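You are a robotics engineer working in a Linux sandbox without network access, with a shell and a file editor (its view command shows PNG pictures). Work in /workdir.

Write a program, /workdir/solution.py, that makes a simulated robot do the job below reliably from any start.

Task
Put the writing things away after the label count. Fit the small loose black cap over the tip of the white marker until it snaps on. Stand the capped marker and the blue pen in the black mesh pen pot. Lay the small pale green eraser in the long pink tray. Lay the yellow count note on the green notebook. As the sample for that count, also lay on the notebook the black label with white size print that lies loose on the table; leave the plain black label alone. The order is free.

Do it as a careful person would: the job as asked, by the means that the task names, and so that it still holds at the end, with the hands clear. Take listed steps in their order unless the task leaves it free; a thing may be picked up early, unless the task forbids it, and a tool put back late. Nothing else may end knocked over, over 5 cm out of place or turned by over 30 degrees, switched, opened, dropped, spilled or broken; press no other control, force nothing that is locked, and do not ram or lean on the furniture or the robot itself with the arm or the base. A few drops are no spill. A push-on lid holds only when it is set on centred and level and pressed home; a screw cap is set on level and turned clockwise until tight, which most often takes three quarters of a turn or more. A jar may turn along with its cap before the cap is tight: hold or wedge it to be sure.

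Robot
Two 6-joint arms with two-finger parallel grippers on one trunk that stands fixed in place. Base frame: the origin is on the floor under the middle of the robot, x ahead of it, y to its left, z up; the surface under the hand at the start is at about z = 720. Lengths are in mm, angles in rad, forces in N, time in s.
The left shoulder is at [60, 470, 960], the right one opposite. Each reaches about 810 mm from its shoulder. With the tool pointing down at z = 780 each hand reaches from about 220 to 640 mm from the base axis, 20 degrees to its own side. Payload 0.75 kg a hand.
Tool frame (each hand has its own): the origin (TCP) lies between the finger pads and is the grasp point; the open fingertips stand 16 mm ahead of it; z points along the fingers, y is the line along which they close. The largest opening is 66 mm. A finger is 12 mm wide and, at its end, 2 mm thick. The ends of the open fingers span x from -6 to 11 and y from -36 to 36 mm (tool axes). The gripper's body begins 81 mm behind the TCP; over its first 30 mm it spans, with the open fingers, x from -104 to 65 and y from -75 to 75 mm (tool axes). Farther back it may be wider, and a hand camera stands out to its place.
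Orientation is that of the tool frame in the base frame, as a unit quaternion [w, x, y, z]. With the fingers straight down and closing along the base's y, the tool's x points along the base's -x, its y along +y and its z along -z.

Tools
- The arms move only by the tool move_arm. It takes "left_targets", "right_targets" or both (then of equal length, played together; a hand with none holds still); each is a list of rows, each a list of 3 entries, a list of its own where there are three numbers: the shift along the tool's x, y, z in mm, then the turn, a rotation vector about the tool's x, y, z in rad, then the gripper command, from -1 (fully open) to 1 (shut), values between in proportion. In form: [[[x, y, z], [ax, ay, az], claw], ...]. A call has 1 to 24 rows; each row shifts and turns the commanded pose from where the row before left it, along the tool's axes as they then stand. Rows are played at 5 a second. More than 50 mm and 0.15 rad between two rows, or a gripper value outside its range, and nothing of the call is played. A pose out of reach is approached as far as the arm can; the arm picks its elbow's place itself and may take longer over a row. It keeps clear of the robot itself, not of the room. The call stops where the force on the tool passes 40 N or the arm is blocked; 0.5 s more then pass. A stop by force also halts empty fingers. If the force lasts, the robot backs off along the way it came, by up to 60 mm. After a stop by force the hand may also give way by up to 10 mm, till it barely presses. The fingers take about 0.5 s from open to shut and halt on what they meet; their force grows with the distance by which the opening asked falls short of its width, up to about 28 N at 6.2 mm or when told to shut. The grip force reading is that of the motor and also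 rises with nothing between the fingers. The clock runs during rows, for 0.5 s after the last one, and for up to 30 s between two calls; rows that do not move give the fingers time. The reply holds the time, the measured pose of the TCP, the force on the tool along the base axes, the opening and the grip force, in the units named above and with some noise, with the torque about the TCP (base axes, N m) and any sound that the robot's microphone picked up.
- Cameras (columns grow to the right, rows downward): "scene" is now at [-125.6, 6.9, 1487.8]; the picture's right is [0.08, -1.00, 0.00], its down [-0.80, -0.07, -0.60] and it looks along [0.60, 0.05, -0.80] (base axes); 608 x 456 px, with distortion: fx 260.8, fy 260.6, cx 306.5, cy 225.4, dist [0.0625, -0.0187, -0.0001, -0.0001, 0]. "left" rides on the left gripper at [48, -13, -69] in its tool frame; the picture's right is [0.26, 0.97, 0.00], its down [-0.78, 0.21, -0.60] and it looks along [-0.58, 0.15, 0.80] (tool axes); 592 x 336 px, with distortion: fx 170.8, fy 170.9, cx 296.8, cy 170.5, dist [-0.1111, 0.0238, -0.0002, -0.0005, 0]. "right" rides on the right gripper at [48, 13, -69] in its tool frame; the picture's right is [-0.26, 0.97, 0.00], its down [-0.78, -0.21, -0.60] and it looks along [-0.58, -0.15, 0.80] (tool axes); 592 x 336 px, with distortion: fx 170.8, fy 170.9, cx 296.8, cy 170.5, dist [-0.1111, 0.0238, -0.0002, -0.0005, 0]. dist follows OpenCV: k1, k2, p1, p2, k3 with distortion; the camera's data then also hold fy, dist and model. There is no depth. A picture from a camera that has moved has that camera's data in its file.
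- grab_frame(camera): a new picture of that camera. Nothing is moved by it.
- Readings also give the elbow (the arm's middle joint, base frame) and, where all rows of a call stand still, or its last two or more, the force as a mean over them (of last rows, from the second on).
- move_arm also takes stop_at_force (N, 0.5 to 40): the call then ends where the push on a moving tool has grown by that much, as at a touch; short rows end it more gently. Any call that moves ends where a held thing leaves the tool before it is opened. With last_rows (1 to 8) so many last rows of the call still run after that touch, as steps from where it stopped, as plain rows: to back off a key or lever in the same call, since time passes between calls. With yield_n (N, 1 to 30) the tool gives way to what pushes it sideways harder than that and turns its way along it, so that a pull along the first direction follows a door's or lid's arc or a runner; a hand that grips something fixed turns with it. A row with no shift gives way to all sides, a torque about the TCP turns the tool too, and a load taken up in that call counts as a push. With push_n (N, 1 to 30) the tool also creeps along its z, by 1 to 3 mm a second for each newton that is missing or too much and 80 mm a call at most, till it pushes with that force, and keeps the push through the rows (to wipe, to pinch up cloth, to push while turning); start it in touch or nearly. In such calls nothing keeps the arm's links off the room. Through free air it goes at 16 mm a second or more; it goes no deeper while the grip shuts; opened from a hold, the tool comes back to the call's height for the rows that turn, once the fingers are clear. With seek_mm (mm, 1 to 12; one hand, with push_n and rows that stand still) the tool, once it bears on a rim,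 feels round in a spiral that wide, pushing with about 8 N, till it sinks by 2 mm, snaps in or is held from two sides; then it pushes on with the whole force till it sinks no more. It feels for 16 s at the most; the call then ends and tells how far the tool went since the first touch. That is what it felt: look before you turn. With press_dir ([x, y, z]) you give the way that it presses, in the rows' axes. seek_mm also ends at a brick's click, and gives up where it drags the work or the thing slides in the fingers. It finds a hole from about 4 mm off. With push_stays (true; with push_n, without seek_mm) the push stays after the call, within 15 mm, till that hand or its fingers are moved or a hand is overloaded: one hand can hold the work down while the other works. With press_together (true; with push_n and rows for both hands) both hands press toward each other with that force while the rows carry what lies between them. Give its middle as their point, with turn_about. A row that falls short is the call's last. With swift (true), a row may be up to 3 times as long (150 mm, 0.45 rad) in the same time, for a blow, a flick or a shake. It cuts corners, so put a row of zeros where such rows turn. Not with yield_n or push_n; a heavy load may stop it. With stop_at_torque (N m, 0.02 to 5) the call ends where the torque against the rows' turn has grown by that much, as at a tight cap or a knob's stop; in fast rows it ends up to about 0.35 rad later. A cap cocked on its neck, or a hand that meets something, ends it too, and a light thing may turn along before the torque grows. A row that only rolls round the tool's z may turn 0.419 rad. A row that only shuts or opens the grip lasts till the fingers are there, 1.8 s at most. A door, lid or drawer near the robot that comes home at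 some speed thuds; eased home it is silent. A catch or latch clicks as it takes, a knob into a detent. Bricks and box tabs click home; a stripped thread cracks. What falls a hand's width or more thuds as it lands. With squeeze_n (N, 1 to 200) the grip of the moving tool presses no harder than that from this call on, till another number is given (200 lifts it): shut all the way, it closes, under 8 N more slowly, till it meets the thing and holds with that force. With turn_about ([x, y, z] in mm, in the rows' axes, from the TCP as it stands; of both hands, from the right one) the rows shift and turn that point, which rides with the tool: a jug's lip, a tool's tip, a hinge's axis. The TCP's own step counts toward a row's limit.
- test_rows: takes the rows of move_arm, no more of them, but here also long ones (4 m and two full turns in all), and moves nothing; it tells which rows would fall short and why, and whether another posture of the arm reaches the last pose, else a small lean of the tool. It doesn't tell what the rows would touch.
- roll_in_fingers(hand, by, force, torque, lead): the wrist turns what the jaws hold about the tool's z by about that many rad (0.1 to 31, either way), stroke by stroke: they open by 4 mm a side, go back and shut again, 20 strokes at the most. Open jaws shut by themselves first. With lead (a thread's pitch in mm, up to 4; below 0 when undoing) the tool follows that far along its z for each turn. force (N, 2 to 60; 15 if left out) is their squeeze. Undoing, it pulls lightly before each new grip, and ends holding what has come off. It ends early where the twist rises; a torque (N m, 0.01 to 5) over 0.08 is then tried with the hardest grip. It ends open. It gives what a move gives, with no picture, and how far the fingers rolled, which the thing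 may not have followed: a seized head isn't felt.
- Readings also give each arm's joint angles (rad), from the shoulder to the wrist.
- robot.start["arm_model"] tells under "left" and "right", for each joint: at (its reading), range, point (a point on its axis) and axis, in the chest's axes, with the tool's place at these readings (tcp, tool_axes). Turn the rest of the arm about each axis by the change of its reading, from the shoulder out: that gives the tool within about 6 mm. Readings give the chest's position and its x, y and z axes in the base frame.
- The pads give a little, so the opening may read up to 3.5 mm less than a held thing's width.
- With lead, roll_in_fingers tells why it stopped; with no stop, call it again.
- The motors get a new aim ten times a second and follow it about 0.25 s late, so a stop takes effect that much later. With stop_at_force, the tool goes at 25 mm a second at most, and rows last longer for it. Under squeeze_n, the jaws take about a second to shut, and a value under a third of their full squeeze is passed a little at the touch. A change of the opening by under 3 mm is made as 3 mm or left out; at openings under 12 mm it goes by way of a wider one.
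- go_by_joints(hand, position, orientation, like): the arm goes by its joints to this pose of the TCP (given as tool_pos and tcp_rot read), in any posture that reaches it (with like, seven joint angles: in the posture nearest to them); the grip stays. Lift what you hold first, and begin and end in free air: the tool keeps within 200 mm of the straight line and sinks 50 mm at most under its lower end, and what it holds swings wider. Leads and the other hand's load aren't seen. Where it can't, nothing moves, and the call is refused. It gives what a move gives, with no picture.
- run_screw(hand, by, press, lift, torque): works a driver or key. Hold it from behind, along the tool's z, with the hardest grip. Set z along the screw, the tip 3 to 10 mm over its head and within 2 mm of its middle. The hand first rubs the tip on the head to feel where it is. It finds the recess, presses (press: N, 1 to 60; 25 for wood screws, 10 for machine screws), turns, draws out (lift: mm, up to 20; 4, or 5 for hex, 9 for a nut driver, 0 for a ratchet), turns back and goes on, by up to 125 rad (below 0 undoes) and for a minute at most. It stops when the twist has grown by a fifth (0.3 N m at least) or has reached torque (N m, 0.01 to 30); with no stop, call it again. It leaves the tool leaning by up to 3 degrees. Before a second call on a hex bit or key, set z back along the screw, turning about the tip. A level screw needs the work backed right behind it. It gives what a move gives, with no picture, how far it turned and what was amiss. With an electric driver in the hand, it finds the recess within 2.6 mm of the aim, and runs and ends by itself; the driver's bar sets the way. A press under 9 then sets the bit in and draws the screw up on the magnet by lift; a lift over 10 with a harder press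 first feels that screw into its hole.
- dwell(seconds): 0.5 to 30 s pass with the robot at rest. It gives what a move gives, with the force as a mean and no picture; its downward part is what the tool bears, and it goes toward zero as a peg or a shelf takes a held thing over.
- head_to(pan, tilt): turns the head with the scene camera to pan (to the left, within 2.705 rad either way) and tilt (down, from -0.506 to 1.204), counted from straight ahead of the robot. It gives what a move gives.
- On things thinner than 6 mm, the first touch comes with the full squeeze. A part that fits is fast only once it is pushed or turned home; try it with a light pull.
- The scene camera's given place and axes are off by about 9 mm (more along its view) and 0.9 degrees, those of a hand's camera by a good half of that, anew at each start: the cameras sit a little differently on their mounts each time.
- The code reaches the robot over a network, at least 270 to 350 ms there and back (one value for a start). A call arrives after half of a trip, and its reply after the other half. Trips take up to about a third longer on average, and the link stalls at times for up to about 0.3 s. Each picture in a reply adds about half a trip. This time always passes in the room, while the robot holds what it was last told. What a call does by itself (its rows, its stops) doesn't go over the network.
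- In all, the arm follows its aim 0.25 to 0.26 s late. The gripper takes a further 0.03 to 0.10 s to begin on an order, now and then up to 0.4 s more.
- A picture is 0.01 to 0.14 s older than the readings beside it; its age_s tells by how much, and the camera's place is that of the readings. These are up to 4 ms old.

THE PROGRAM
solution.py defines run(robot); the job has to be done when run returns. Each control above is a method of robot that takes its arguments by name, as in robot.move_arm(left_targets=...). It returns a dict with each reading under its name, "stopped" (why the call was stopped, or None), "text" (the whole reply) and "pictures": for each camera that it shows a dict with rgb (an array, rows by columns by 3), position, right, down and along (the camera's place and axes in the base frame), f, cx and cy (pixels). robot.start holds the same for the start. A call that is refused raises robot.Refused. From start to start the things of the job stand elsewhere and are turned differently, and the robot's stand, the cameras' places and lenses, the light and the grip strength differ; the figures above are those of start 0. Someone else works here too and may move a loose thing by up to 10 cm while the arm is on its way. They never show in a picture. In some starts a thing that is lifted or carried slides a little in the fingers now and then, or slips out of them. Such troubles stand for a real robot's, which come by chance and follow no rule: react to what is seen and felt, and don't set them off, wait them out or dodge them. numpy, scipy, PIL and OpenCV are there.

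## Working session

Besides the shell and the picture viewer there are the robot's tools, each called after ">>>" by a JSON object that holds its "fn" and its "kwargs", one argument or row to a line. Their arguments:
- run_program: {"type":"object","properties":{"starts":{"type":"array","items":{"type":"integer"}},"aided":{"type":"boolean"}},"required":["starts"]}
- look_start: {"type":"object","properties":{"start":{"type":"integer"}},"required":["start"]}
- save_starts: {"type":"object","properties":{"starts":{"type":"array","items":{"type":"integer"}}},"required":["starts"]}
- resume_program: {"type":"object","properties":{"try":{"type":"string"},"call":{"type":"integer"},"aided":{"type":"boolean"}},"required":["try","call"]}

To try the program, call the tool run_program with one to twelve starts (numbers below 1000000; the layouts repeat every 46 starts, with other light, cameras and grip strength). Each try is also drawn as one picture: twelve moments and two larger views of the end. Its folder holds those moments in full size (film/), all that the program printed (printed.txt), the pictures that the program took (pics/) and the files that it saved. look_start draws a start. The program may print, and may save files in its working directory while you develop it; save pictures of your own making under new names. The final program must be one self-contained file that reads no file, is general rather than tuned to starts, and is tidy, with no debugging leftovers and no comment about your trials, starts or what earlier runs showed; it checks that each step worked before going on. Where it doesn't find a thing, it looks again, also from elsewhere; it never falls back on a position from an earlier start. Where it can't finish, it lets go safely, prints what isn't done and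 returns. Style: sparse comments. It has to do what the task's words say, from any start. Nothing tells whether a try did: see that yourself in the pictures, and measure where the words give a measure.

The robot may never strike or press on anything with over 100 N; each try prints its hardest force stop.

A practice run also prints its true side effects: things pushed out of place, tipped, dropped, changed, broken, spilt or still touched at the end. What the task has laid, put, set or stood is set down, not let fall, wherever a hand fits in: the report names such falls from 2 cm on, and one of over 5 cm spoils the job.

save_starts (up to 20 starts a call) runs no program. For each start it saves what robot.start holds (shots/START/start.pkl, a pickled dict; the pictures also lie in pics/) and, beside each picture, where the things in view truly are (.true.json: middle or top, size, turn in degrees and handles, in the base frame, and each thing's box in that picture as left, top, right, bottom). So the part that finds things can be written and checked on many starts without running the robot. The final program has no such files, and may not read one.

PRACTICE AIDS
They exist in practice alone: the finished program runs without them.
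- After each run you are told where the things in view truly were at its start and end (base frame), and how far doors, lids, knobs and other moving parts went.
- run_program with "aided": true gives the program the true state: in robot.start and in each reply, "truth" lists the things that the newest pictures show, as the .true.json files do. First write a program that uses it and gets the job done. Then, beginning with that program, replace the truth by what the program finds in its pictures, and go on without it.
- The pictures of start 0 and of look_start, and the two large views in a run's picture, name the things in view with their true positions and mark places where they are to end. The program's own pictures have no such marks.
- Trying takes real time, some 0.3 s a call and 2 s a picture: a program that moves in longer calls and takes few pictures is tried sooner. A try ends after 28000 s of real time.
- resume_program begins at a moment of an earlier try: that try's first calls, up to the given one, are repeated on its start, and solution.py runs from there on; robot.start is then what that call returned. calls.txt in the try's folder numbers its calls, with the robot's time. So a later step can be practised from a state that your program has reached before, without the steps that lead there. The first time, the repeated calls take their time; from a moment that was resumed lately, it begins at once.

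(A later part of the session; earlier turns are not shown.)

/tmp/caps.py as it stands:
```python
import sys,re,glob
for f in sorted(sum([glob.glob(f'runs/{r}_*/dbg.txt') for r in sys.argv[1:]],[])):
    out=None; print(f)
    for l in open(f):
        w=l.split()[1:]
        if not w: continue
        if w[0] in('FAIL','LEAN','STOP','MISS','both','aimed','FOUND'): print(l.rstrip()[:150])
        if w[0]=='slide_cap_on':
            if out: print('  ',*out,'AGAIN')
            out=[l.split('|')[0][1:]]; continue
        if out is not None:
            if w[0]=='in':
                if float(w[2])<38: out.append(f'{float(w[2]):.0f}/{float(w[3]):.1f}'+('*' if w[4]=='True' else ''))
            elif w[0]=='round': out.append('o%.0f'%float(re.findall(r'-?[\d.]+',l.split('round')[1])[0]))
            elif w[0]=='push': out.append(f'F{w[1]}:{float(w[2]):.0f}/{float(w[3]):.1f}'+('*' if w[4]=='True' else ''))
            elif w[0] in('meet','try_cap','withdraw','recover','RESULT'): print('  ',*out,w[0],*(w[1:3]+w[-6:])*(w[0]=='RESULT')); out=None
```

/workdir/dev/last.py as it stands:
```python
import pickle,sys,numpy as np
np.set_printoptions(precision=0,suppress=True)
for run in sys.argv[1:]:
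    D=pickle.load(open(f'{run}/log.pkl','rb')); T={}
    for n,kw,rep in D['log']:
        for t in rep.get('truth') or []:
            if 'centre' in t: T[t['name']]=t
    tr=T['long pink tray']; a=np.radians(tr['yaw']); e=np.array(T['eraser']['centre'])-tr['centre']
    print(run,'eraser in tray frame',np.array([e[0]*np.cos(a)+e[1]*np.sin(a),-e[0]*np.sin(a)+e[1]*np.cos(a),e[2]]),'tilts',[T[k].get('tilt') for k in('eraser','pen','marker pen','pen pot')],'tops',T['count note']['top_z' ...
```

>>> {"fn": "run_program", "kwargs": {
  "starts": [46,48,55,66,70,71,73,74,76,77],
  "aided": true
}}

```text
start 46: the program ran to its end; ended at 1272 s after 538 calls; force stops 0; side effects: none; picture: runs/030_start46/film.png
truly, at the start (base frame, mm): marker pen middle [464.0, -51.0, 727.0], turned -90.0 degrees; pen pot top [447.0, -298.0, 724.0], turned 97.0 degrees; pen middle [323.0, 41.0, 725.0], turned -172.0 degrees; eraser middle [372.0, -435.0, 723.0], turned 3.0 degrees; pen tray top [531.0, -348.0, 724.0], turned 89.0 degrees; count note middle [500.0, -40.0, 720.0], its own corners [[471.0, -27.0, 721.0], [486.0, -68.0, 720.0], [529.0, -53.0, 721.0], [515.0, -12.0, 721.0]], 100% lying open; notebook middle [412.0, 297.0, 726.0], turned 27.0 degrees; lone size label middle [460.0, -150.0, 721.0], its own corners [[446.0, -148.0, 721.0], [451.0, -161.0, 721.0], [474.0, -152.0, 721.0], [469.0, -139.0, 721.0]], 100% lying open; pen pot middle [447.0, -298.0, 769.0], turned 97.0 degrees; long pink tray middle [531.0, -348.0, 725.0], turned 89.0 degrees; marker cap middle [339.0, -180.0, 736.0], turned -90.0 degrees; filled mailing bag middle [620.0, -513.0, 765.0]; tape tag middle [583.0, -140.0, 721.0], turned -72.0 degrees; xxxl size label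 middle [592.0, 82.0, 728.0], its own corners [[598.0, 94.0, 730.0], [586.0, 93.0, 725.0], [585.0, 70.0, 726.0], [598.0, 70.0, 733.0]], 100% lying open; xxxl size label middle [598.0, 74.0, 729.0], its own corners [[594.0, 87.0, 727.0], [607.0, 85.0, 731.0], [603.0, 61.0, 731.0], [590.0, 63.0, 728.0]], 100% lying open; xxxl size label middle [600.0, 114.0, 729.0], its own corners [[609.0, 124.0, 730.0], [595.0, 127.0, 729.0], [591.0, 103.0, 728.0], [604.0, 101.0, 730.0]], 100% lying open
truly, at the end (base frame, mm): marker pen middle [443.0, -311.0, 786.0], turned 172.0 degrees; pen pot top [448.0, -297.0, 724.0], turned 96.0 degrees; pen middle [453.0, -301.0, 783.0], turned 91.0 degrees; count note middle [445.0, 237.0, 733.0], its own corners [[417.0, 251.0, 735.0], [430.0, 209.0, 735.0], [474.0, 222.0, 733.0], [461.0, 265.0, 733.0]], 100% lying open; notebook middle [412.0, 297.0, 726.0], turned 27.0 degrees; lone size label middle [411.0, 299.0, 734.0], its own corners [[397.0, 301.0, 734.0], [402.0, 288.0, 734.0], [424.0, 297.0, 734.0], [419.0, 310.0, 734.0]], 100% lying open; marker cap middle [431.0, -330.0, 838.0], turned 71.0 degrees; pen pot middle [448.0, -297.0, 769.0], turned 96.0 degrees; long pink tray middle [531.0, -348.0, 725.0], turned 89.0 degrees; filled mailing bag middle [620.0, -513.0, 765.0]
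capped marker: the left arm stopped: stopped in row 5 (left hand): the held thing left the tool; the commanded pose is now the measured one
Everything is put away.

start 48: the program ran to its end; ended at 1351 s after 553 calls; force stops 0; side effects: none; picture: runs/030_start48/film.png
truly, at the start (base frame, mm): marker pen middle [414.0, 49.0, 727.0], turned -90.0 degrees; pen pot top [373.0, -214.0, 724.0], turned -23.0 degrees; pen middle [250.0, 70.0, 725.0], turned -122.0 degrees; eraser middle [325.0, -122.0, 723.0], turned -68.0 degrees; pen tray top [475.0, -235.0, 724.0], turned -90.0 degrees; count note middle [450.0, 60.0, 720.0], its own corners [[421.0, 73.0, 721.0], [436.0, 32.0, 720.0], [479.0, 47.0, 721.0], [465.0, 88.0, 721.0]], 100% lying open; notebook middle [376.0, 254.0, 726.0], turned 81.0 degrees; lone size label middle [410.0, -50.0, 721.0], its own corners [[396.0, -48.0, 721.0], [401.0, -61.0, 721.0], [424.0, -52.0, 721.0], [419.0, -39.0, 721.0]], 100% lying open; pen pot middle [373.0, -214.0, 769.0], turned -23.0 degrees; xxxl size label middle [542.0, 182.0, 728.0], its own corners [[548.0, 194.0, 730.0], [536.0, 193.0, 725.0], [535.0, 170.0, 726.0], [548.0, 170.0, 733.0]], 100% lying open; marker cap middle [289.0, -80.0, 736.0], turned -90.0 degrees; xxxl size label middle [569.0, 157.0, 730.0], its own corners [[580.0, 166.0, 730.0], [582.0, 153.0, 730.0], [559.0, 148.0, 729.0], [556.0, 162.0, 731.0]], 100% lying open; xxxl size label middle [555.0, 236.0, 730.0], its own corners [[559.0, 222.0, 731.0], [568.0, 232.0, 733.0], [552.0, 249.0, 728.0], [542.0, 239.0, 728.0]], 100% lying open; xxxl size label middle [581.0, 184.0, 730.0], its own corners [[581.0, 198.0, 729.0], [593.0, 191.0, 728.0], [580.0, 170.0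, 731.0], [568.0, 178.0, 732.0]], 100% lying open; xxxl size label middle [575.0, 221.0, 729.0], its own corners [[578.0, 234.0, 730.0], [565.0, 230.0, 731.0], [572.0, 207.0, 728.0], [585.0, 211.0, 727.0]], 100% lying open; square number 8 tub middle [600.0, 206.0, 756.0], turned -90.0 degrees
truly, at the end (base frame, mm): marker pen middle [378.0, -194.0, 788.0], turned 74.0 degrees; pen pot top [373.0, -215.0, 724.0], turned -25.0 degrees; pen middle [374.0, -208.0, 783.0], turned -49.0 degrees; pen tray top [475.0, -235.0, 724.0], turned -90.0 degrees; count note middle [430.0, 211.0, 734.0], its own corners [[400.0, 221.0, 735.0], [418.0, 181.0, 735.0], [460.0, 200.0, 733.0], [442.0, 240.0, 733.0]], 100% lying open; notebook middle [376.0, 254.0, 726.0], turned 81.0 degrees; lone size label middle [375.0, 254.0, 734.0], its own corners [[361.0, 256.0, 734.0], [366.0, 243.0, 734.0], [389.0, 252.0, 734.0], [384.0, 265.0, 734.0]], 100% lying open; count slip middle [400.0, -600.0, 720.0], its own corners [[388.0, -592.0, 721.0], [394.0, -613.0, 721.0], [411.0, -609.0, 721.0], [406.0, -587.0, 721.0]], 100% lying open; marker cap middle [379.0, -180.0, 843.0], turned -156.0 degrees; pen pot middle [373.0, -215.0, 769.0], turned -25.0 degrees; filled mailing bag middle [570.0, -413.0, 765.0]; long pink tray middle [475.0, -235.0, 725.0], turned -90.0 degrees
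eraser: no room or reach for the right hand
eraser: no room or reach for the right hand
eraser: no room or reach for the right hand
Everything is put away.

start 55: the program ran to its end; ended at 1028 s after 437 calls; force stops 0; side effects: none; picture: runs/030_start55/film.png
truly, at the start (base frame, mm): marker pen middle [414.0, 49.0, 727.0], turned -90.0 degrees; pen pot top [340.0, -219.0, 724.0], turned 81.0 degrees; pen middle [371.0, 0.0, 725.0], turned 166.0 degrees; eraser middle [291.0, -114.0, 723.0], turned -132.0 degrees; pen tray top [475.0, -235.0, 724.0], turned -90.0 degrees; count note middle [450.0, 60.0, 720.0], its own corners [[421.0, 73.0, 721.0], [436.0, 32.0, 720.0], [479.0, 47.0, 721.0], [465.0, 88.0, 721.0]], 100% lying open; notebook middle [289.0, 330.0, 726.0], turned -113.0 degrees; lone size label middle [410.0, -50.0, 721.0], its own corners [[396.0, -48.0, 721.0], [401.0, -61.0, 721.0], [424.0, -52.0, 721.0], [419.0, -39.0, 721.0]], 100% lying open; pen pot middle [340.0, -219.0, 769.0], turned 81.0 degrees; long pink tray middle [475.0, -235.0, 725.0], turned -90.0 degrees; marker cap middle [289.0, -80.0, 736.0], turned -90.0 degrees; tape tag middle [533.0, -40.0, 721.0], turned -72.0 degrees; xxxl size label middle [542.0, 182.0, 728.0], its own corners [[548.0, 194.0, 730.0], [536.0, 193.0, 725.0], [535.0, 170.0, 726.0], [548.0, 170.0, 733.0]], 100% lying open; xxxl size label middle [548.0, 174.0, 729.0], its own corners [[544.0, 187.0, 727.0], [557.0, 185.0, 731.0], [553.0, 161.0, 731.0], [540.0, 163.0, 728.0]], 100% lying open; xxxl size label middle [556.0, 165.0, 727.0], its own corners [[565.0, 175.0, 728.0], [552.0, 178.0, 726.0], [547.0, 155.0, 726.0], [560.0, 152.0, 727.0]], 100% lying open; filled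 mailing bag middle [570.0, -413.0, 765.0]
truly, at the end (base frame, mm): marker pen middle [326.0, -207.0, 788.0], turned 136.0 degrees; pen pot top [344.0, -221.0, 724.0], turned 83.0 degrees; pen middle [366.0, -232.0, 794.0], turned 157.0 degrees; pen tray top [475.0, -235.0, 724.0], turned -90.0 degrees; count note middle [283.0, 370.0, 734.0], its own corners [[254.0, 384.0, 735.0], [268.0, 342.0, 735.0], [312.0, 356.0, 733.0], [298.0, 398.0, 733.0]], 100% lying open; notebook middle [289.0, 330.0, 726.0], turned -113.0 degrees; lone size label middle [323.0, 312.0, 734.0], its own corners [[309.0, 314.0, 734.0], [315.0, 301.0, 734.0], [337.0, 311.0, 734.0], [331.0, 323.0, 734.0]], 100% lying open; marker cap middle [313.0, -200.0, 843.0], turned -96.0 degrees; count slip middle [400.0, -600.0, 720.0], its own corners [[388.0, -592.0, 721.0], [394.0, -613.0, 721.0], [411.0, -609.0, 721.0], [406.0, -587.0, 721.0]], 100% lying open; pen pot middle [344.0, -221.0, 769.0], turned 83.0 degrees; filled mailing bag middle [570.0, -413.0, 765.0]; long pink tray middle [475.0, -235.0, 725.0], turned -90.0 degrees
Everything is put away.

start 66: the program ran to its end; ended at 1610 s after 641 calls; force stops 0; side effects: none; picture: runs/030_start66/film.png
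truly, at the start (base frame, mm): marker pen middle [414.0, -51.0, 727.0], turned -90.0 degrees; pen pot top [314.0, -339.0, 724.0], turned 143.0 degrees; pen middle [227.0, -117.0, 725.0], turned 97.0 degrees; eraser middle [337.0, -189.0, 723.0], turned 119.0 degrees; pen tray top [476.0, -335.0, 724.0], turned -90.0 degrees; count note middle [450.0, -40.0, 720.0], its own corners [[421.0, -27.0, 721.0], [436.0, -68.0, 720.0], [479.0, -53.0, 721.0], [465.0, -12.0, 721.0]], 100% lying open; notebook middle [302.0, 180.0, 726.0], turned -172.0 degrees; lone size label middle [410.0, -150.0, 721.0], its own corners [[396.0, -148.0, 721.0], [401.0, -161.0, 721.0], [424.0, -152.0, 721.0], [419.0, -139.0, 721.0]], 100% lying open; pen pot middle [314.0, -339.0, 769.0], turned 143.0 degrees; marker cap middle [289.0, -180.0, 736.0], turned -90.0 degrees; long pink tray middle [476.0, -335.0, 725.0], turned -90.0 degrees; xxxl size label middle [542.0, 82.0, 728.0], its own corners [[548.0, 94.0, 730.0], [536.0, 94.0, 725.0], [535.0, 70.0, 726.0], [548.0, 70.0, 733.0]], 100% lying open; xxxl size label middle [550.0, 114.0, 729.0], its own corners [[559.0, 124.0, 730.0], [545.0, 127.0, 729.0], [541.0, 103.0, 728.0], [554.0, 101.0, 730.0]], 100% lying open; xxxl size label middle [555.0, 136.0, 730.0], its own corners [[559.0, 122.0, 731.0], [568.0, 132.0, 733.0], [552.0, 149.0, 728.0], [542.0, 139.0, 728.0]], 100% lying open; tape tag middle [533.0, -140.0, 721.0], turned -72.0 degrees; xxxl size label middle [569.0, 57.0, 730.0], its own corners [[580.0, 67.0, 730.0], [582.0, 53.0, 730.0], [559.0, 48.0, 729.0], [556.0, 62.0, 731.0]], 100% lying open
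truly, at the end (base frame, mm): marker pen middle [310.0, -321.0, 785.0], turned 60.0 degrees; pen pot top [314.0, -333.0, 724.0], turned 139.0 degrees; pen middle [303.0, -342.0, 784.0], turned 107.0 degrees; pen tray top [476.0, -335.0, 724.0], turned -90.0 degrees; count note middle [306.0, 119.0, 734.0], its own corners [[277.0, 131.0, 735.0], [292.0, 90.0, 735.0], [335.0, 106.0, 733.0], [320.0, 147.0, 733.0]], 100% lying open; notebook middle [302.0, 180.0, 726.0], turned -172.0 degrees; lone size label middle [302.0, 183.0, 734.0], its own corners [[288.0, 185.0, 734.0], [293.0, 172.0, 734.0], [316.0, 181.0, 734.0], [310.0, 194.0, 734.0]], 100% lying open; marker cap middle [309.0, -296.0, 836.0], turned -110.0 degrees; pen pot middle [314.0, -333.0, 769.0], turned 139.0 degrees; long pink tray middle [476.0, -335.0, 725.0], turned -90.0 degrees; count slip middle [400.0, -700.0, 720.0], its own corners [[389.0, -692.0, 721.0], [394.0, -713.0, 721.0], [411.0, -708.0, 721.0], [406.0, -687.0, 721.0]], 100% lying open; filled mailing bag middle [570.0, -513.0, 765.0]
capped marker: the left arm stopped: stopped in row 8 (left hand): the held thing left the tool; the commanded pose is now the measured one
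pen: the pen keeps moving
pen: the pen keeps moving
Everything is put away.

start 70: the program ran to its end; ended at 1111 s after 478 calls; force stops 0; side effects: none; picture: runs/030_start70/film.png
truly, at the start (base frame, mm): marker pen middle [464.0, -51.0, 727.0], turned -90.0 degrees; pen pot top [426.0, -382.0, 724.0], turned 107.0 degrees; pen middle [272.0, -71.0, 725.0], turned -120.0 degrees; eraser middle [340.0, -467.0, 723.0], turned -63.0 degrees; pen tray top [526.0, -335.0, 724.0], turned -90.0 degrees; count note middle [500.0, -40.0, 720.0], its own corners [[471.0, -27.0, 721.0], [486.0, -68.0, 720.0], [529.0, -53.0, 721.0], [515.0, -12.0, 721.0]], 100% lying open; notebook middle [431.0, 221.0, 726.0], turned -154.0 degrees; lone size label middle [460.0, -150.0, 721.0], its own corners [[446.0, -148.0, 721.0], [451.0, -161.0, 721.0], [474.0, -152.0, 721.0], [469.0, -139.0, 721.0]], 100% lying open; pen pot middle [426.0, -382.0, 769.0], turned 107.0 degrees; long pink tray middle [526.0, -335.0, 725.0], turned -90.0 degrees; marker cap middle [339.0, -180.0, 736.0], turned -90.0 degrees; filled mailing bag middle [620.0, -513.0, 765.0]; tape tag middle [583.0, -140.0, 721.0], turned -72.0 degrees; count slip middle [450.0, -700.0, 720.0], its own corners [[439.0, -692.0, 721.0], [444.0, -713.0, 721.0], [461.0, -708.0, 721.0], [456.0, -687.0, 721.0]], 100% lying open; sack of cloth offcuts middle [721.0, -474.0, 770.0], turned -90.0 degrees; xxxl size label middle [619.0, 57.0, 730.0], its own corners [[630.0, 67.0, 730.0], [632.0, 53.0, 730.0], [609.0, 48.0, 729.0], [606.0, 62.0, 731.0]], 100% lying open
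truly, at the end (base frame, mm): marker pen middle [414.0, -364.0, 788.0], turned 105.0 degrees; pen pot top [427.0, -382.0, 724.0], turned 107.0 degrees; pen middle [419.0, -386.0, 783.0], turned -33.0 degrees; eraser middle [527.0, -319.0, 727.0], turned 89.0 degrees; pen tray top [526.0, -335.0, 724.0], turned -90.0 degrees; count note middle [456.0, 162.0, 734.0], its own corners [[428.0, 176.0, 733.0], [441.0, 134.0, 733.0], [485.0, 148.0, 733.0], [471.0, 190.0, 733.0]], 100% lying open; notebook middle [431.0, 221.0, 726.0], turned -154.0 degrees; lone size label middle [424.0, 218.0, 734.0], its own corners [[410.0, 220.0, 734.0], [415.0, 207.0, 734.0], [437.0, 215.0, 734.0], [432.0, 228.0, 734.0]], 100% lying open; marker cap middle [405.0, -353.0, 843.0], turned -126.0 degrees; pen pot middle [427.0, -382.0, 769.0], turned 107.0 degrees; long pink tray middle [526.0, -335.0, 725.0], turned -90.0 degrees; filled mailing bag middle [620.0, -513.0, 765.0]
Everything is put away.

start 71: the program ran to its end; ended at 1089 s after 483 calls; force stops 0; side effects: none; picture: runs/030_start71/film.png
truly, at the start (base frame, mm): marker pen middle [464.0, -51.0, 727.0], turned -90.0 degrees; pen pot top [401.0, -233.0, 724.0], turned -90.0 degrees; pen middle [260.0, -64.0, 725.0], turned -88.0 degrees; eraser middle [286.0, -281.0, 723.0], turned 145.0 degrees; pen tray top [525.0, -335.0, 724.0], turned -90.0 degrees; count note middle [500.0, -40.0, 720.0], its own corners [[471.0, -27.0, 721.0], [486.0, -68.0, 720.0], [529.0, -53.0, 721.0], [515.0, -12.0, 721.0]], 100% lying open; notebook middle [409.0, 311.0, 726.0], turned -129.0 degrees; lone size label middle [460.0, -150.0, 721.0], its own corners [[446.0, -148.0, 721.0], [451.0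, -161.0, 721.0], [474.0, -152.0, 721.0], [469.0, -139.0, 721.0]], 100% lying open; pen pot middle [401.0, -233.0, 769.0], turned -90.0 degrees; marker cap middle [339.0, -180.0, 736.0], turned -90.0 degrees; xxxl size label middle [592.0, 82.0, 728.0], its own corners [[598.0, 94.0, 730.0], [586.0, 93.0, 725.0], [585.0, 70.0, 726.0], [598.0, 70.0, 733.0]], 100% lying open; long pink tray middle [525.0, -335.0, 725.0], turned -90.0 degrees; xxxl size label middle [605.0, 136.0, 730.0], its own corners [[609.0, 122.0, 731.0], [618.0, 132.0, 733.0], [602.0, 149.0, 728.0], [592.0, 139.0, 728.0]], 100% lying open; tape tag middle [583.0, -140.0, 721.0], turned -72.0 degrees; square number 8 tub middle [650.0, 106.0, 756.0], turned -90.0 degrees
truly, at the end (base frame, mm): marker pen middle [412.0, -214.0, 788.0], turned -130.0 degrees; pen pot top [401.0, -233.0, 724.0], turned -90.0 degrees; pen middle [381.0, -246.0, 793.0], turned 33.0 degrees; pen tray top [525.0, -335.0, 724.0], turned -90.0 degrees; count note middle [444.0, 259.0, 734.0], its own corners [[415.0, 273.0, 735.0], [429.0, 231.0, 735.0], [473.0, 246.0, 733.0], [459.0, 288.0, 733.0]], 100% lying open; notebook middle [409.0, 311.0, 726.0], turned -129.0 degrees; lone size label middle [407.0, 310.0, 734.0], its own corners [[393.0, 312.0, 734.0], [398.0, 299.0, 734.0], [421.0, 309.0, 734.0], [414.0, 321.0, 734.0]], 100% lying open; marker cap middle [418.0, -202.0, 843.0], turned -17.0 degrees; pen pot middle [401.0, -233.0, 769.0], turned -90.0 degrees; long pink tray middle [525.0, -335.0, 725.0], turned -90.0 degrees; filled mailing bag middle [620.0, -513.0, 765.0]
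Everything is put away.

start 73: the program ran to its end; ended at 1124 s after 487 calls; force stops 0; side effects: none; picture: runs/030_start73/film.png
truly, at the start (base frame, mm): marker pen middle [464.0, -51.0, 727.0], turned -90.0 degrees; pen pot top [423.0, -324.0, 724.0], turned 24.0 degrees; pen middle [300.0, -37.0, 725.0], turned 32.0 degrees; eraser middle [277.0, -413.0, 723.0], turned -79.0 degrees; pen tray top [526.0, -335.0, 724.0], turned -90.0 degrees; count note middle [500.0, -40.0, 720.0], its own corners [[471.0, -27.0, 721.0], [486.0, -68.0, 720.0], [529.0, -53.0, 721.0], [515.0, -12.0, 721.0]], 100% lying open; notebook middle [426.0, 265.0, 726.0], turned 146.0 degrees; lone size label middle [460.0, -150.0, 721.0], its own corners [[446.0, -148.0, 721.0], [451.0, -161.0, 721.0], [474.0, -152.0, 721.0], [469.0, -139.0, 721.0]], 100% lying open; pen pot middle [423.0, -324.0, 769.0], turned 24.0 degrees; long pink tray middle [526.0, -335.0, 725.0], turned -90.0 degrees; marker cap middle [339.0, -180.0, 736.0], turned -90.0 degrees; filled mailing bag middle [620.0, -513.0, 765.0]; xxxl size label middle [592.0, 82.0, 728.0], its own corners [[598.0, 94.0, 730.0], [586.0, 94.0, 725.0], [585.0, 70.0, 726.0], [598.0, 70.0, 733.0]], 100% lying open; tape tag middle [583.0, -140.0, 721.0], turned -72.0 degrees; square number 8 tub middle [649.0, 107.0, 756.0], turned -90.0 degrees; xxxl size label middle [655.0, 96.0, 730.0], its own corners [[647.0, 86.0, 729.0], [642.0, 99.0, 728.0], [664.0, 107.0, 731.0], [669.0, 94.0, 733.0]], 100% lying open
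truly, at the end (base frame, mm): marker pen middle [415.0, -306.0, 788.0], turned 107.0 degrees; pen pot top [424.0, -326.0, 724.0], turned 25.0 degrees; pen middle [439.0, -347.0, 794.0], turned 128.0 degrees; count note middle [371.0, 253.0, 734.0], its own corners [[341.0, 265.0, 733.0], [358.0, 224.0, 733.0], [400.0, 241.0, 733.0], [384.0, 282.0, 733.0]], 100% lying open; notebook middle [426.0, 265.0, 726.0], turned 146.0 degrees; lone size label middle [437.0, 258.0, 735.0], its own corners [[424.0, 254.0, 734.0], [434.0, 245.0, 734.0], [449.0, 262.0, 734.0], [439.0, 271.0, 734.0]], 100% lying open; marker cap middle [408.0, -293.0, 843.0], turned -169.0 degrees; pen pot middle [424.0, -326.0, 769.0], turned 25.0 degrees; long pink tray middle [526.0, -335.0, 725.0], turned -90.0 degrees; filled mailing bag middle [620.0, -513.0, 765.0]
Everything is put away.

start 74: the program ran to its end; ended at 1487 s after 574 calls; force stops 0; side effects: none; picture: runs/030_start74/film.png
truly, at the start (base frame, mm): marker pen middle [414.0, -1.0, 727.0], turned -90.0 degrees; pen pot top [352.0, -221.0, 724.0], turned -165.0 degrees; pen middle [356.0, 83.0, 725.0], turned -20.0 degrees; eraser middle [251.0, -186.0, 723.0], turned -140.0 degrees; pen tray top [475.0, -285.0, 724.0], turned -90.0 degrees; count note middle [450.0, 10.0, 720.0], its own corners [[421.0, 23.0, 721.0], [436.0, -18.0, 720.0], [479.0, -3.0, 721.0], [465.0, 38.0, 721.0]], 100% lying open; notebook middle [308.0, 279.0, 726.0], turned 46.0 degrees; lone size label middle [410.0, -100.0, 721.0], its own corners [[396.0, -98.0, 721.0], [401.0, -111.0, 721.0], [424.0, -102.0, 721.0], [419.0, -89.0, 721.0]], 100% lying open; pen pot middle [352.0, -221.0, 769.0], turned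 -165.0 degrees; marker cap middle [289.0, -130.0, 736.0], turned -90.0 degrees; long pink tray middle [475.0, -285.0, 725.0], turned -90.0 degrees; xxxl size label middle [542.0, 132.0, 728.0], its own corners [[548.0, 144.0, 730.0], [536.0, 143.0, 725.0], [535.0, 120.0, 726.0], [548.0, 120.0, 733.0]], 100% lying open; xxxl size label middle [548.0, 124.0, 729.0], its own corners [[544.0, 137.0, 727.0], [557.0, 135.0, 731.0], [553.0, 111.0, 731.0], [540.0, 113.0, 728.0]], 100% lying open; xxxl size label middle [555.0, 186.0, 730.0], its own corners [[559.0, 172.0, 731.0], [568.0, 182.0, 733.0], [552.0, 199.0, 728.0], [542.0, 189.0, 728.0]], 100% lying open; xxxl size label middle [561.0, 157.0, 732.0], its own corners [[548.0, 155.0, 733.0], [557.0, 144.0, 734.0], [575.0, 160.0, 730.0], [565.0, 171.0, 731.0]], 100% lying open; xxxl size label middle [567.0, 144.0, 729.0], its own corners [[574.0, 133.0, 728.0], [580.0, 145.0, 728.0], [559.0, 155.0, 730.0], [553.0, 143.0, 731.0]], 100% lying open
truly, at the end (base frame, mm): marker pen middle [343.0, -203.0, 788.0], turned 107.0 degrees; pen pot top [353.0, -222.0, 724.0], turned -165.0 degrees; pen middle [370.0, -242.0, 794.0], turned 128.0 degrees; eraser middle [206.0, -264.0, 723.0], turned -129.0 degrees; pen tray top [475.0, -285.0, 724.0], turned -90.0 degrees; count note middle [337.0, 229.0, 733.0], its own corners [[308.0, 242.0, 734.0], [323.0, 201.0, 735.0], [366.0, 216.0, 733.0], [351.0, 258.0, 733.0]], 100% lying open; notebook middle [308.0, 279.0, 726.0], turned 46.0 degrees; lone size label middle [310.0, 282.0, 734.0], its own corners [[296.0, 284.0, 734.0], [301.0, 271.0, 734.0], [324.0, 280.0, 734.0], [318.0, 293.0, 734.0]], 100% lying open; marker cap middle [335.0, -191.0, 843.0], turned -121.0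 degrees; pen pot middle [353.0, -222.0, 769.0], turned -165.0 degrees; count slip middle [400.0, -650.0, 720.0], its own corners [[388.0, -642.0, 721.0], [394.0, -663.0, 721.0], [411.0, -659.0, 721.0], [406.0, -637.0, 721.0]], 100% lying open; filled mailing bag middle [570.0, -463.0, 765.0]; long pink tray middle [475.0, -285.0, 725.0], turned -90.0 degrees
eraser: no room or reach for the right hand
eraser: no room or reach for the right hand
eraser: no room or reach for the right hand
eraser: no room or reach for the right hand
eraser: no room or reach for the right hand
Not done: eraser

start 76: the program ran to its end; ended at 1357 s after 575 calls; force stops 0; side effects: none; picture: runs/030_start76/film.png
truly, at the start (base frame, mm): marker pen middle [464.0, -51.0, 727.0], turned -90.0 degrees; pen pot top [348.0, -334.0, 724.0], turned -67.0 degrees; pen middle [293.0, 16.0, 725.0], turned 57.0 degrees; eraser middle [454.0, -336.0, 723.0], turned 178.0 degrees; pen tray top [525.0, -335.0, 724.0], turned -90.0 degrees; count note middle [500.0, -40.0, 720.0], its own corners [[471.0, -27.0, 721.0], [486.0, -68.0, 720.0], [529.0, -53.0, 721.0], [515.0, -12.0, 721.0]], 100% lying open; notebook middle [352.0, 268.0, 726.0], turned 34.0 degrees; lone size label middle [460.0, -150.0, 721.0], its own corners [[446.0, -148.0, 721.0], [451.0, -161.0, 721.0], [474.0, -152.0, 721.0], [469.0, -139.0, 721.0]], 100% lying open; marker cap middle [339.0, -180.0, 736.0], turned -90.0 degrees; pen pot middle [348.0, -334.0, 769.0], turned -67.0 degrees; long pink tray middle [525.0, -335.0, 725.0], turned -90.0 degrees; xxxl size label middle [592.0, 82.0, 728.0], its own corners [[598.0, 94.0, 730.0], [586.0, 93.0, 725.0], [585.0, 70.0, 726.0], [598.0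, 70.0, 733.0]], 100% lying open; tape tag middle [583.0, -140.0, 721.0], turned -72.0 degrees; square number 8 tub middle [650.0, 106.0, 756.0], turned -90.0 degrees
truly, at the end (base frame, mm): marker pen middle [374.0, -338.0, 788.0], turned 166.0 degrees; pen middle [336.0, -329.0, 789.0], turned -49.0 degrees; pen tray top [525.0, -335.0, 724.0], turned -90.0 degrees; count note middle [389.0, 224.0, 733.0], its own corners [[359.0, 236.0, 734.0], [375.0, 195.0, 734.0], [418.0, 211.0, 733.0], [402.0, 253.0, 733.0]], 100% lying open; notebook middle [352.0, 268.0, 726.0], turned 34.0 degrees; lone size label middle [358.0, 273.0, 734.0], its own corners [[344.0, 276.0, 734.0], [349.0, 262.0, 734.0], [371.0, 271.0, 734.0], [367.0, 284.0, 734.0]], 100% lying open; marker cap middle [386.0, -338.0, 844.0], turned -111.0 degrees; pen pot middle [351.0, -337.0, 769.0], turned -66.0 degrees; long pink tray middle [525.0, -335.0, 725.0], turned -90.0 degrees; filled mailing bag middle [620.0, -513.0, 765.0]
eraser: no room or reach for the right hand
eraser: no room or reach for the right hand
eraser: no room or reach for the right hand
Everything is put away.

start 77: the program ran to its end; ended at 3559 s after 1575 calls; force stops 0; side effects: none; picture: runs/030_start77/film.png
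truly, at the start (base frame, mm): marker pen middle [464.0, -1.0, 727.0], turned -90.0 degrees; pen pot top [308.0, -218.0, 724.0], turned 178.0 degrees; pen middle [338.0, 57.0, 725.0], turned -10.0 degrees; eraser middle [330.0, -357.0, 723.0], turned 92.0 degrees; pen tray top [525.0, -285.0, 724.0], turned -90.0 degrees; count note middle [500.0, 10.0, 720.0], its own corners [[471.0, 23.0, 721.0], [486.0, -18.0, 720.0], [529.0, -3.0, 721.0], [515.0, 38.0, 721.0]], 100% lying open; notebook middle [355.0, 244.0, 726.0], turned 111.0 degrees; lone size label middle [460.0, -100.0, 721.0], its own corners [[446.0, -98.0, 721.0], [451.0, -111.0, 721.0], [474.0, -102.0, 721.0], [469.0, -89.0, 721.0]], 100% lying open; long pink tray middle [525.0, -285.0, 725.0], turned -90.0 degrees; filled mailing bag middle [620.0, -463.0, 765.0]; pen pot middle [308.0, -218.0, 769.0], turned 178.0 degrees; marker cap middle [339.0, -130.0, 736.0], turned -90.0 degrees; sack of cloth offcuts middle [721.0, -424.0, 770.0], turned -90.0 degrees; count slip middle [450.0, -650.0, 720.0], its own corners [[438.0, -642.0, 721.0], [444.0, -663.0, 721.0], [461.0, -659.0, 721.0], [456.0, -637.0, 721.0]], 100% lying open; number 7 tub middle [728.0, -134.0, 742.0], turned -101.0 degrees; xxxl size label middle [592.0, 132.0, 728.0], its own corners [[598.0, 144.0, 730.0], [586.0, 143.0, 725.0], [585.0, 120.0, 726.0], [598.0, 120.0, 733.0]], 100% lying open
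truly, at the end (base frame, mm): marker pen middle [329.0, -229.0, 788.0], turned 168.0 degrees; pen pot top [309.0, -219.0, 724.0], turned 179.0 degrees; pen middle [289.0, -204.0, 793.0], turned -47.0 degrees; pen tray top [525.0, -285.0, 724.0], turned -90.0 degrees; count note middle [415.0, 238.0, 734.0], its own corners [[386.0, 251.0, 735.0], [401.0, 210.0, 735.0], [444.0, 226.0, 733.0], [428.0, 267.0, 733.0]], 100% lying open; notebook middle [355.0, 244.0, 726.0], turned 111.0 degrees; lone size label middle [353.0, 248.0, 734.0], its own corners [[340.0, 250.0, 734.0], [345.0, 237.0, 734.0], [367.0, 246.0, 734.0], [362.0, 259.0, 734.0]], 100% lying open; marker cap middle [339.0, -235.0, 844.0], turned -98.0 degrees; pen pot middle [309.0, -219.0, 769.0], turned 179.0 degrees; long pink tray middle [525.0, -285.0, 725.0], turned -90.0 degrees; filled mailing bag middle [620.0, -463.0, 765.0]
eraser: the eraser wasn't gripped
eraser: the eraser wasn't gripped
capped marker: the hands find no place to meet
pen: the right arm stopped: stopped in row 9 (right hand): the held thing left the tool; the commanded pose is now the measured one
pen: the pen wasn't handed over
eraser: the eraser wasn't gripped
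eraser: the eraser wasn't gripped
pen: the pen wasn't handed over
pen: the pen wasn't handed over
eraser: the eraser wasn't gripped
eraser: the eraser wasn't gripped
eraser: the eraser wasn't gripped
eraser: the eraser wasn't gripped
eraser: the eraser wasn't gripped
eraser: the eraser wasn't gripped
Not done: eraser
```

```bash
cd /workdir; python3 dev/last.py runs/030_*; python3 /tmp/caps.py 030 | grep -v "aimed\|STOP" | cut -c1-250
```

```text
runs/030_start46 eraser in tray frame [138.  -3.   2.] tilts [0, 81, 23, 0] tops 735.0 734.0 cap-marker 56.6
runs/030_start48 eraser in tray frame [-104.    5.    2.] tilts [0, 120, 13, 0] tops 735.0 734.0 cap-marker 56.8
runs/030_start55 eraser in tray frame [-115.    3.    2.] tilts [0, 85, 14, 0] tops 735.0 734.0 cap-marker 56.9
runs/030_start66 eraser in tray frame [-141.    2.    2.] tilts [0, 69, 26, 0] tops 735.0 734.0 cap-marker 56.8
runs/030_start70 eraser in tray frame [-16.   1.   2.] tilts [0, 63, 13, 0] tops 735.0 734.0 cap-marker 56.8
runs/030_start71 eraser in tray frame [-39.   4.   2.] tilts [0, 89, 15, 0] tops 735.0 734.0 cap-marker 56.6
runs/030_start73 eraser in tray frame [-39.   0.   2.] tilts [0, 94, 13, 0] tops 735.0 736.0 cap-marker 56.9
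runs/030_start74 eraser in tray frame [ -21. -269.   -2.] tilts [0, 84, 14, 0] tops 735.0 734.0 cap-marker 56.9
runs/030_start76 eraser in tray frame [-20.   2.   2.] tilts [0, 104, 13, 0] tops 734.0 734.0 cap-marker 57.3
runs/030_start77 eraser in tray frame [  72. -195.   -2.] tilts [0, 77, 13, 0] tops 735.0 734.0 cap-marker 57.2
runs/030_start46/dbg.txt
[280|0]  both 0.88 [ 0.8 -1.  -0.8]
   280 35/2.5 33/0.7 31/1.4 32/0.2 28/1.2 27/1.6 23/0.7 20/0.8 17/1.4 14/0.8 11/0.7 9/0.7 6/0.5 3/0.2 F4:2/0.1 F7:1/0.7 F10:1/0.7* withdraw
runs/030_start48/dbg.txt
[247|0]  both 0.9 [ 1.   0.5 -2.4]
   247 38/1.2 35/0.7 31/0.6 29/1.0 25/0.8 23/1.2 19/0.7 16/0.6 14/1.0 12/0.9 9/0.9 5/1.0 3/0.7 F4:1/0.5 F7:0/0.4* withdraw
runs/030_start55/dbg.txt
[205|0]  both 0.88 [ 0.5 -0.5 -1.2]
   205 37/0.5 34/0.9 31/1.2 30/0.9 30/0.5 29/0.6 25/0.1 22/0.9 19/0.2 17/0.7 14/0.7 11/1.2 8/1.6 5/1.4 2/1.3 F4:2/1.7 F7:2/1.4 F10:1/1.2* withdraw
runs/030_start66/dbg.txt
[254|0]  both 0.79 [ 0.8 -1.3 -2.5]
   254 37/1.0 35/1.6 34/1.7 34/0.6 34/0.3 30/1.3 30/1.2 29/1.2 27/0.4 24/0.7 21/0.8 19/0.9 16/1.5 13/0.8 10/1.3 7/1.2 3/1.2 2/1.1 F4:1/0.8 F7:0/1.4* withdraw
runs/030_start70/dbg.txt
[231|0]  both 0.87 [ 0.7 -1.  -2. ]
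   231 36/0.1 33/0.6 30/0.3 27/0.4 24/0.3 20/0.6 18/0.7 15/0.7 12/1.1 10/1.0 7/1.4 4/1.5 3/1.6 4/1.4 F4:3/1.5 F7:2/2.1* withdraw
runs/030_start71/dbg.txt
[221|0]  both 0.88 [ 1.4  0.2 -2.2]
   221 37/0.6 35/1.4 34/0.7 32/2.3 32/1.3 32/1.5 31/0.7 29/1.2 26/1.5 24/0.3 21/1.3 17/0.2 14/0.8 11/0.2 8/0.8 6/0.4 3/0.2 3/0.3 3/0.5 F4:3/0.5* withdraw
runs/030_start73/dbg.txt
[249|0]  both 0.86 [ 0.5 -1.3 -1.3]
   249 37/0.4 34/0.6 31/0.5 29/0.4 25/0.4 22/0.2 19/0.1 16/0.5 13/0.5 11/0.8 8/0.9 5/1.4 3/1.6 3/1.1 F4:2/0.8 F7:2/1.4* withdraw
runs/030_start74/dbg.txt
[186|0]  both 0.89 [ 1.1 -0.2 -1.2]
   186 37/0.8 34/0.7 32/0.3 28/0.4 26/0.3 24/0.6 21/0.8 18/0.6 15/0.7 12/0.8 9/0.4 7/0.2 4/0.7 3/0.7 F4:2/0.6 F7:1/0.6* withdraw
runs/030_start76/dbg.txt
[263|0]  both 0.9 [ 1.2  1.6 -3.6]
   263 34/0.2 31/0.5 29/0.4 25/1.2 23/0.7 19/1.1 17/0.9 14/0.3 10/0.8 7/0.9 4/0.3 4/0.5 4/0.6 F4:4/0.4 F7:3/0.5* withdraw
runs/030_start77/dbg.txt
[298|0]  both 0.64 [ 1.8 -1.6 -4.2]
   298 37/0.1 35/0.6 32/1.0 32/0.8 29/0.7 26/0.7 24/0.1 23/0.3 24/0.8 AGAIN
   315 36/0.3 33/1.3 33/1.2 32/0.4 30/0.5 28/1.2 24/0.1 23/1.0 24/1.1 AGAIN
   332 35/0.9 33/0.7 30/0.3 26/0.2 23/0.3 21/0.5 17/0.1 15/0.7 11/0.3 9/0.2 5/0.4 3/0.7 F4:-0/1.1 F7:-1/0.4* withdraw
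```

```bash
cd /workdir; grep -n -i "eraser\|^\S* job" runs/030_start74/dbg.txt | cut -c1-170 | head -50; echo; grep -n -i "eraser\|^\S* job" runs/030_start77/dbg.txt | cut -c1-170 | head -40
```

```text
11:[38|85]    eraser [ 247.  -187.8  723.5] yaw 44 up 0 m 0.73 true [251.0, -186.0, 723.0] 
13:[38|85] job eraser
14:[38|85] pick right eraser
15:[40|0]  refind 89.5 eraser [ 202.5 -263.9  723.5] yaw 57 up 0 m 0.61 true [206.0, -264.0, 723.0]
17:[40|0] pick right eraser
19:[40|0] pick left eraser
21:[40|0] pick right eraser
33:[76|224]    eraser [ 202.5 -264.5  723.5] yaw 51 up 0 m 0.78 true [206.0, -264.0, 723.0] 
35:[76|224] job label
62:[150|401]    eraser [ 201.8 -265.   723.5] yaw 54 up 0 m 0.74 true [206.0, -264.0, 723.0] 
65:[150|401] job capped marker
123:[265|650]    eraser [ 202.6 -264.9  723.5] yaw 53 up 0 m 0.75 true [206.0, -264.0, 723.0] 
126:[265|650] job pen
156:[352|847]    eraser [ 202.2 -264.8  723.5] yaw 52 up 0 m 0.82 true [206.0, -264.0, 723.0] 
160:[352|847] job note
185:[432|1028]    eraser [ 202.1 -265.2  723.5] yaw 56 up 0 m 0.82 true [206.0, -264.0, 723.0] 
190:[432|1028] job eraser
191:[432|1028] pick right eraser
193:[432|1028] pick right eraser
195:[432|1028] pick left eraser
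197:[432|1028] pick right eraser
205:[467|1138]    eraser [ 202.7 -264.5  723.5] yaw 56 up 0 m 0.73 true [206.0, -264.0, 723.0] 
210:[467|1138] job eraser
211:[467|1138] pick right eraser
213:[467|1138] pick right eraser
215:[467|1138] pick left eraser
217:[467|1138] pick right eraser
225:[502|1250]    eraser [ 202.3 -264.7  723.5] yaw 50 up 0 m 0.78 true [206.0, -264.0, 723.0] 
230:[502|1250] job eraser
231:[502|1250] pick right eraser
233:[502|1250] pick right eraser
235:[502|1250] pick left eraser
237:[502|1250] pick right eraser
245:[537|1360]    eraser [ 201.8 -265.7  723.5] yaw 53 up 0 m 0.80 true [206.0, -264.0, 723.0] 
250:[537|1360] job eraser
251:[537|1360] pick right eraser
253:[537|1360] pick right eraser
255:[537|1360] pick left eraser
257:[537|1360] pick right eraser
265:[572|1470]    eraser [ 202.4 -265.   723.5] yaw 53 up 0 m 0.79 true [206.0, -264.0, 723.0] 

11:[38|83]    eraser [ 330.4 -354.9  723.5] yaw 90 up 0 m 0.65 true [330.0, -357.0, 723.0] 
13:[38|83] job eraser
14:[38|83] pick right eraser
15:[40|0]  refind 2.1 eraser [ 332.3 -354.6  723.5] yaw 92 up 0 m 0.82 true [330.0, -357.0, 723.0]
18:[53|136]  missed eraser
19:[55|0]  refind 0.09 eraser [ 332.3 -354.6  723.5] yaw 91 up 0 m 0.81 true [330.0, -357.0, 723.0]
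22:[66|156]  missed eraser
23:[68|0]  refind 0.28 eraser [ 332.4 -354.4  723.5] yaw 92 up 0 m 0.77 true [330.0, -357.0, 723.0]
26:[77|173]  missed eraser
27:[77|173]  !! pick Trouble the eraser wasn't gripped
39:[113|262]    eraser [ 331.2 -357.1  723.5] yaw 89 up 0 m 0.81 true [330.0, -357.0, 723.0] 
40:[113|262] job eraser
41:[113|262] pick right eraser
42:[115|0]  refind 2.88 eraser [ 332.4 -354.7  723.5] yaw 91 up 0 m 0.80 true [330.0, -357.0, 723.0]
45:[127|298]  missed eraser
46:[129|0]  refind 0.09 eraser [ 332.3 -354.6  723.5] yaw 92 up 0 m 0.80 true [330.0, -357.0, 723.0]
49:[140|318]  missed eraser
50:[142|0]  refind 0.07 eraser [ 332.3 -354.6  723.5] yaw 92 up 0 m 0.80 true [330.0, -357.0, 723.0]
53:[152|337]  missed eraser
54:[152|337]  !! pick Trouble the eraser wasn't gripped
66:[188|424]    eraser [ 331.4 -355.1  723.5] yaw 91 up 0 m 0.71 true [330.0, -357.0, 723.0] 
67:[188|424] job label
96:[264|598]    eraser [ 331.4 -355.   723.5] yaw 88 up 0 m 0.71 true [330.0, -357.0, 723.0] 
98:[264|598] job capped marker
190:[406|894]    eraser [ 331.2 -356.8  723.5] yaw 91 up 0 m 0.79 true [330.0, -357.0, 723.0] 
193:[406|894] job pen
219:[478|1058]    eraser [ 331.5 -354.8  723.5] yaw 91 up 0 m 0.62 true [330.0, -357.0, 723.0] 
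223:[478|1058] job pen
247:[555|1241]    eraser [ 331.  -355.4  723.5] yaw 89 up 0 m 0.80 true [330.0, -357.0, 723.0] 
251:[555|1241] job note
276:[631|1417]    eraser [ 331.2 -357.1  723.5] yaw 90 up 0 m 0.80 true [330.0, -357.0, 723.0] 
281:[631|1417] job eraser
282:[631|1417] pick right eraser
283:[633|0]  refind 3.04 eraser [ 332.3 -354.4  723.5] yaw 92 up 0 m 0.82 true [330.0, -357.0, 723.0]
286:[644|1451]  missed eraser
287:[646|0]  refind 0.45 eraser [ 332.5 -354.7  723.5] yaw 91 up 0 m 0.81 true [330.0, -357.0, 723.0]
290:[657|1471]  missed eraser
291:[659|0]  refind 0.53 eraser [ 332.5 -354.2  723.5] yaw 92 up 0 m 0.78 true [330.0, -357.0, 723.0]
294:[670|1491]  missed eraser
295:[670|1491]  !! pick Trouble the eraser wasn't gripped
```

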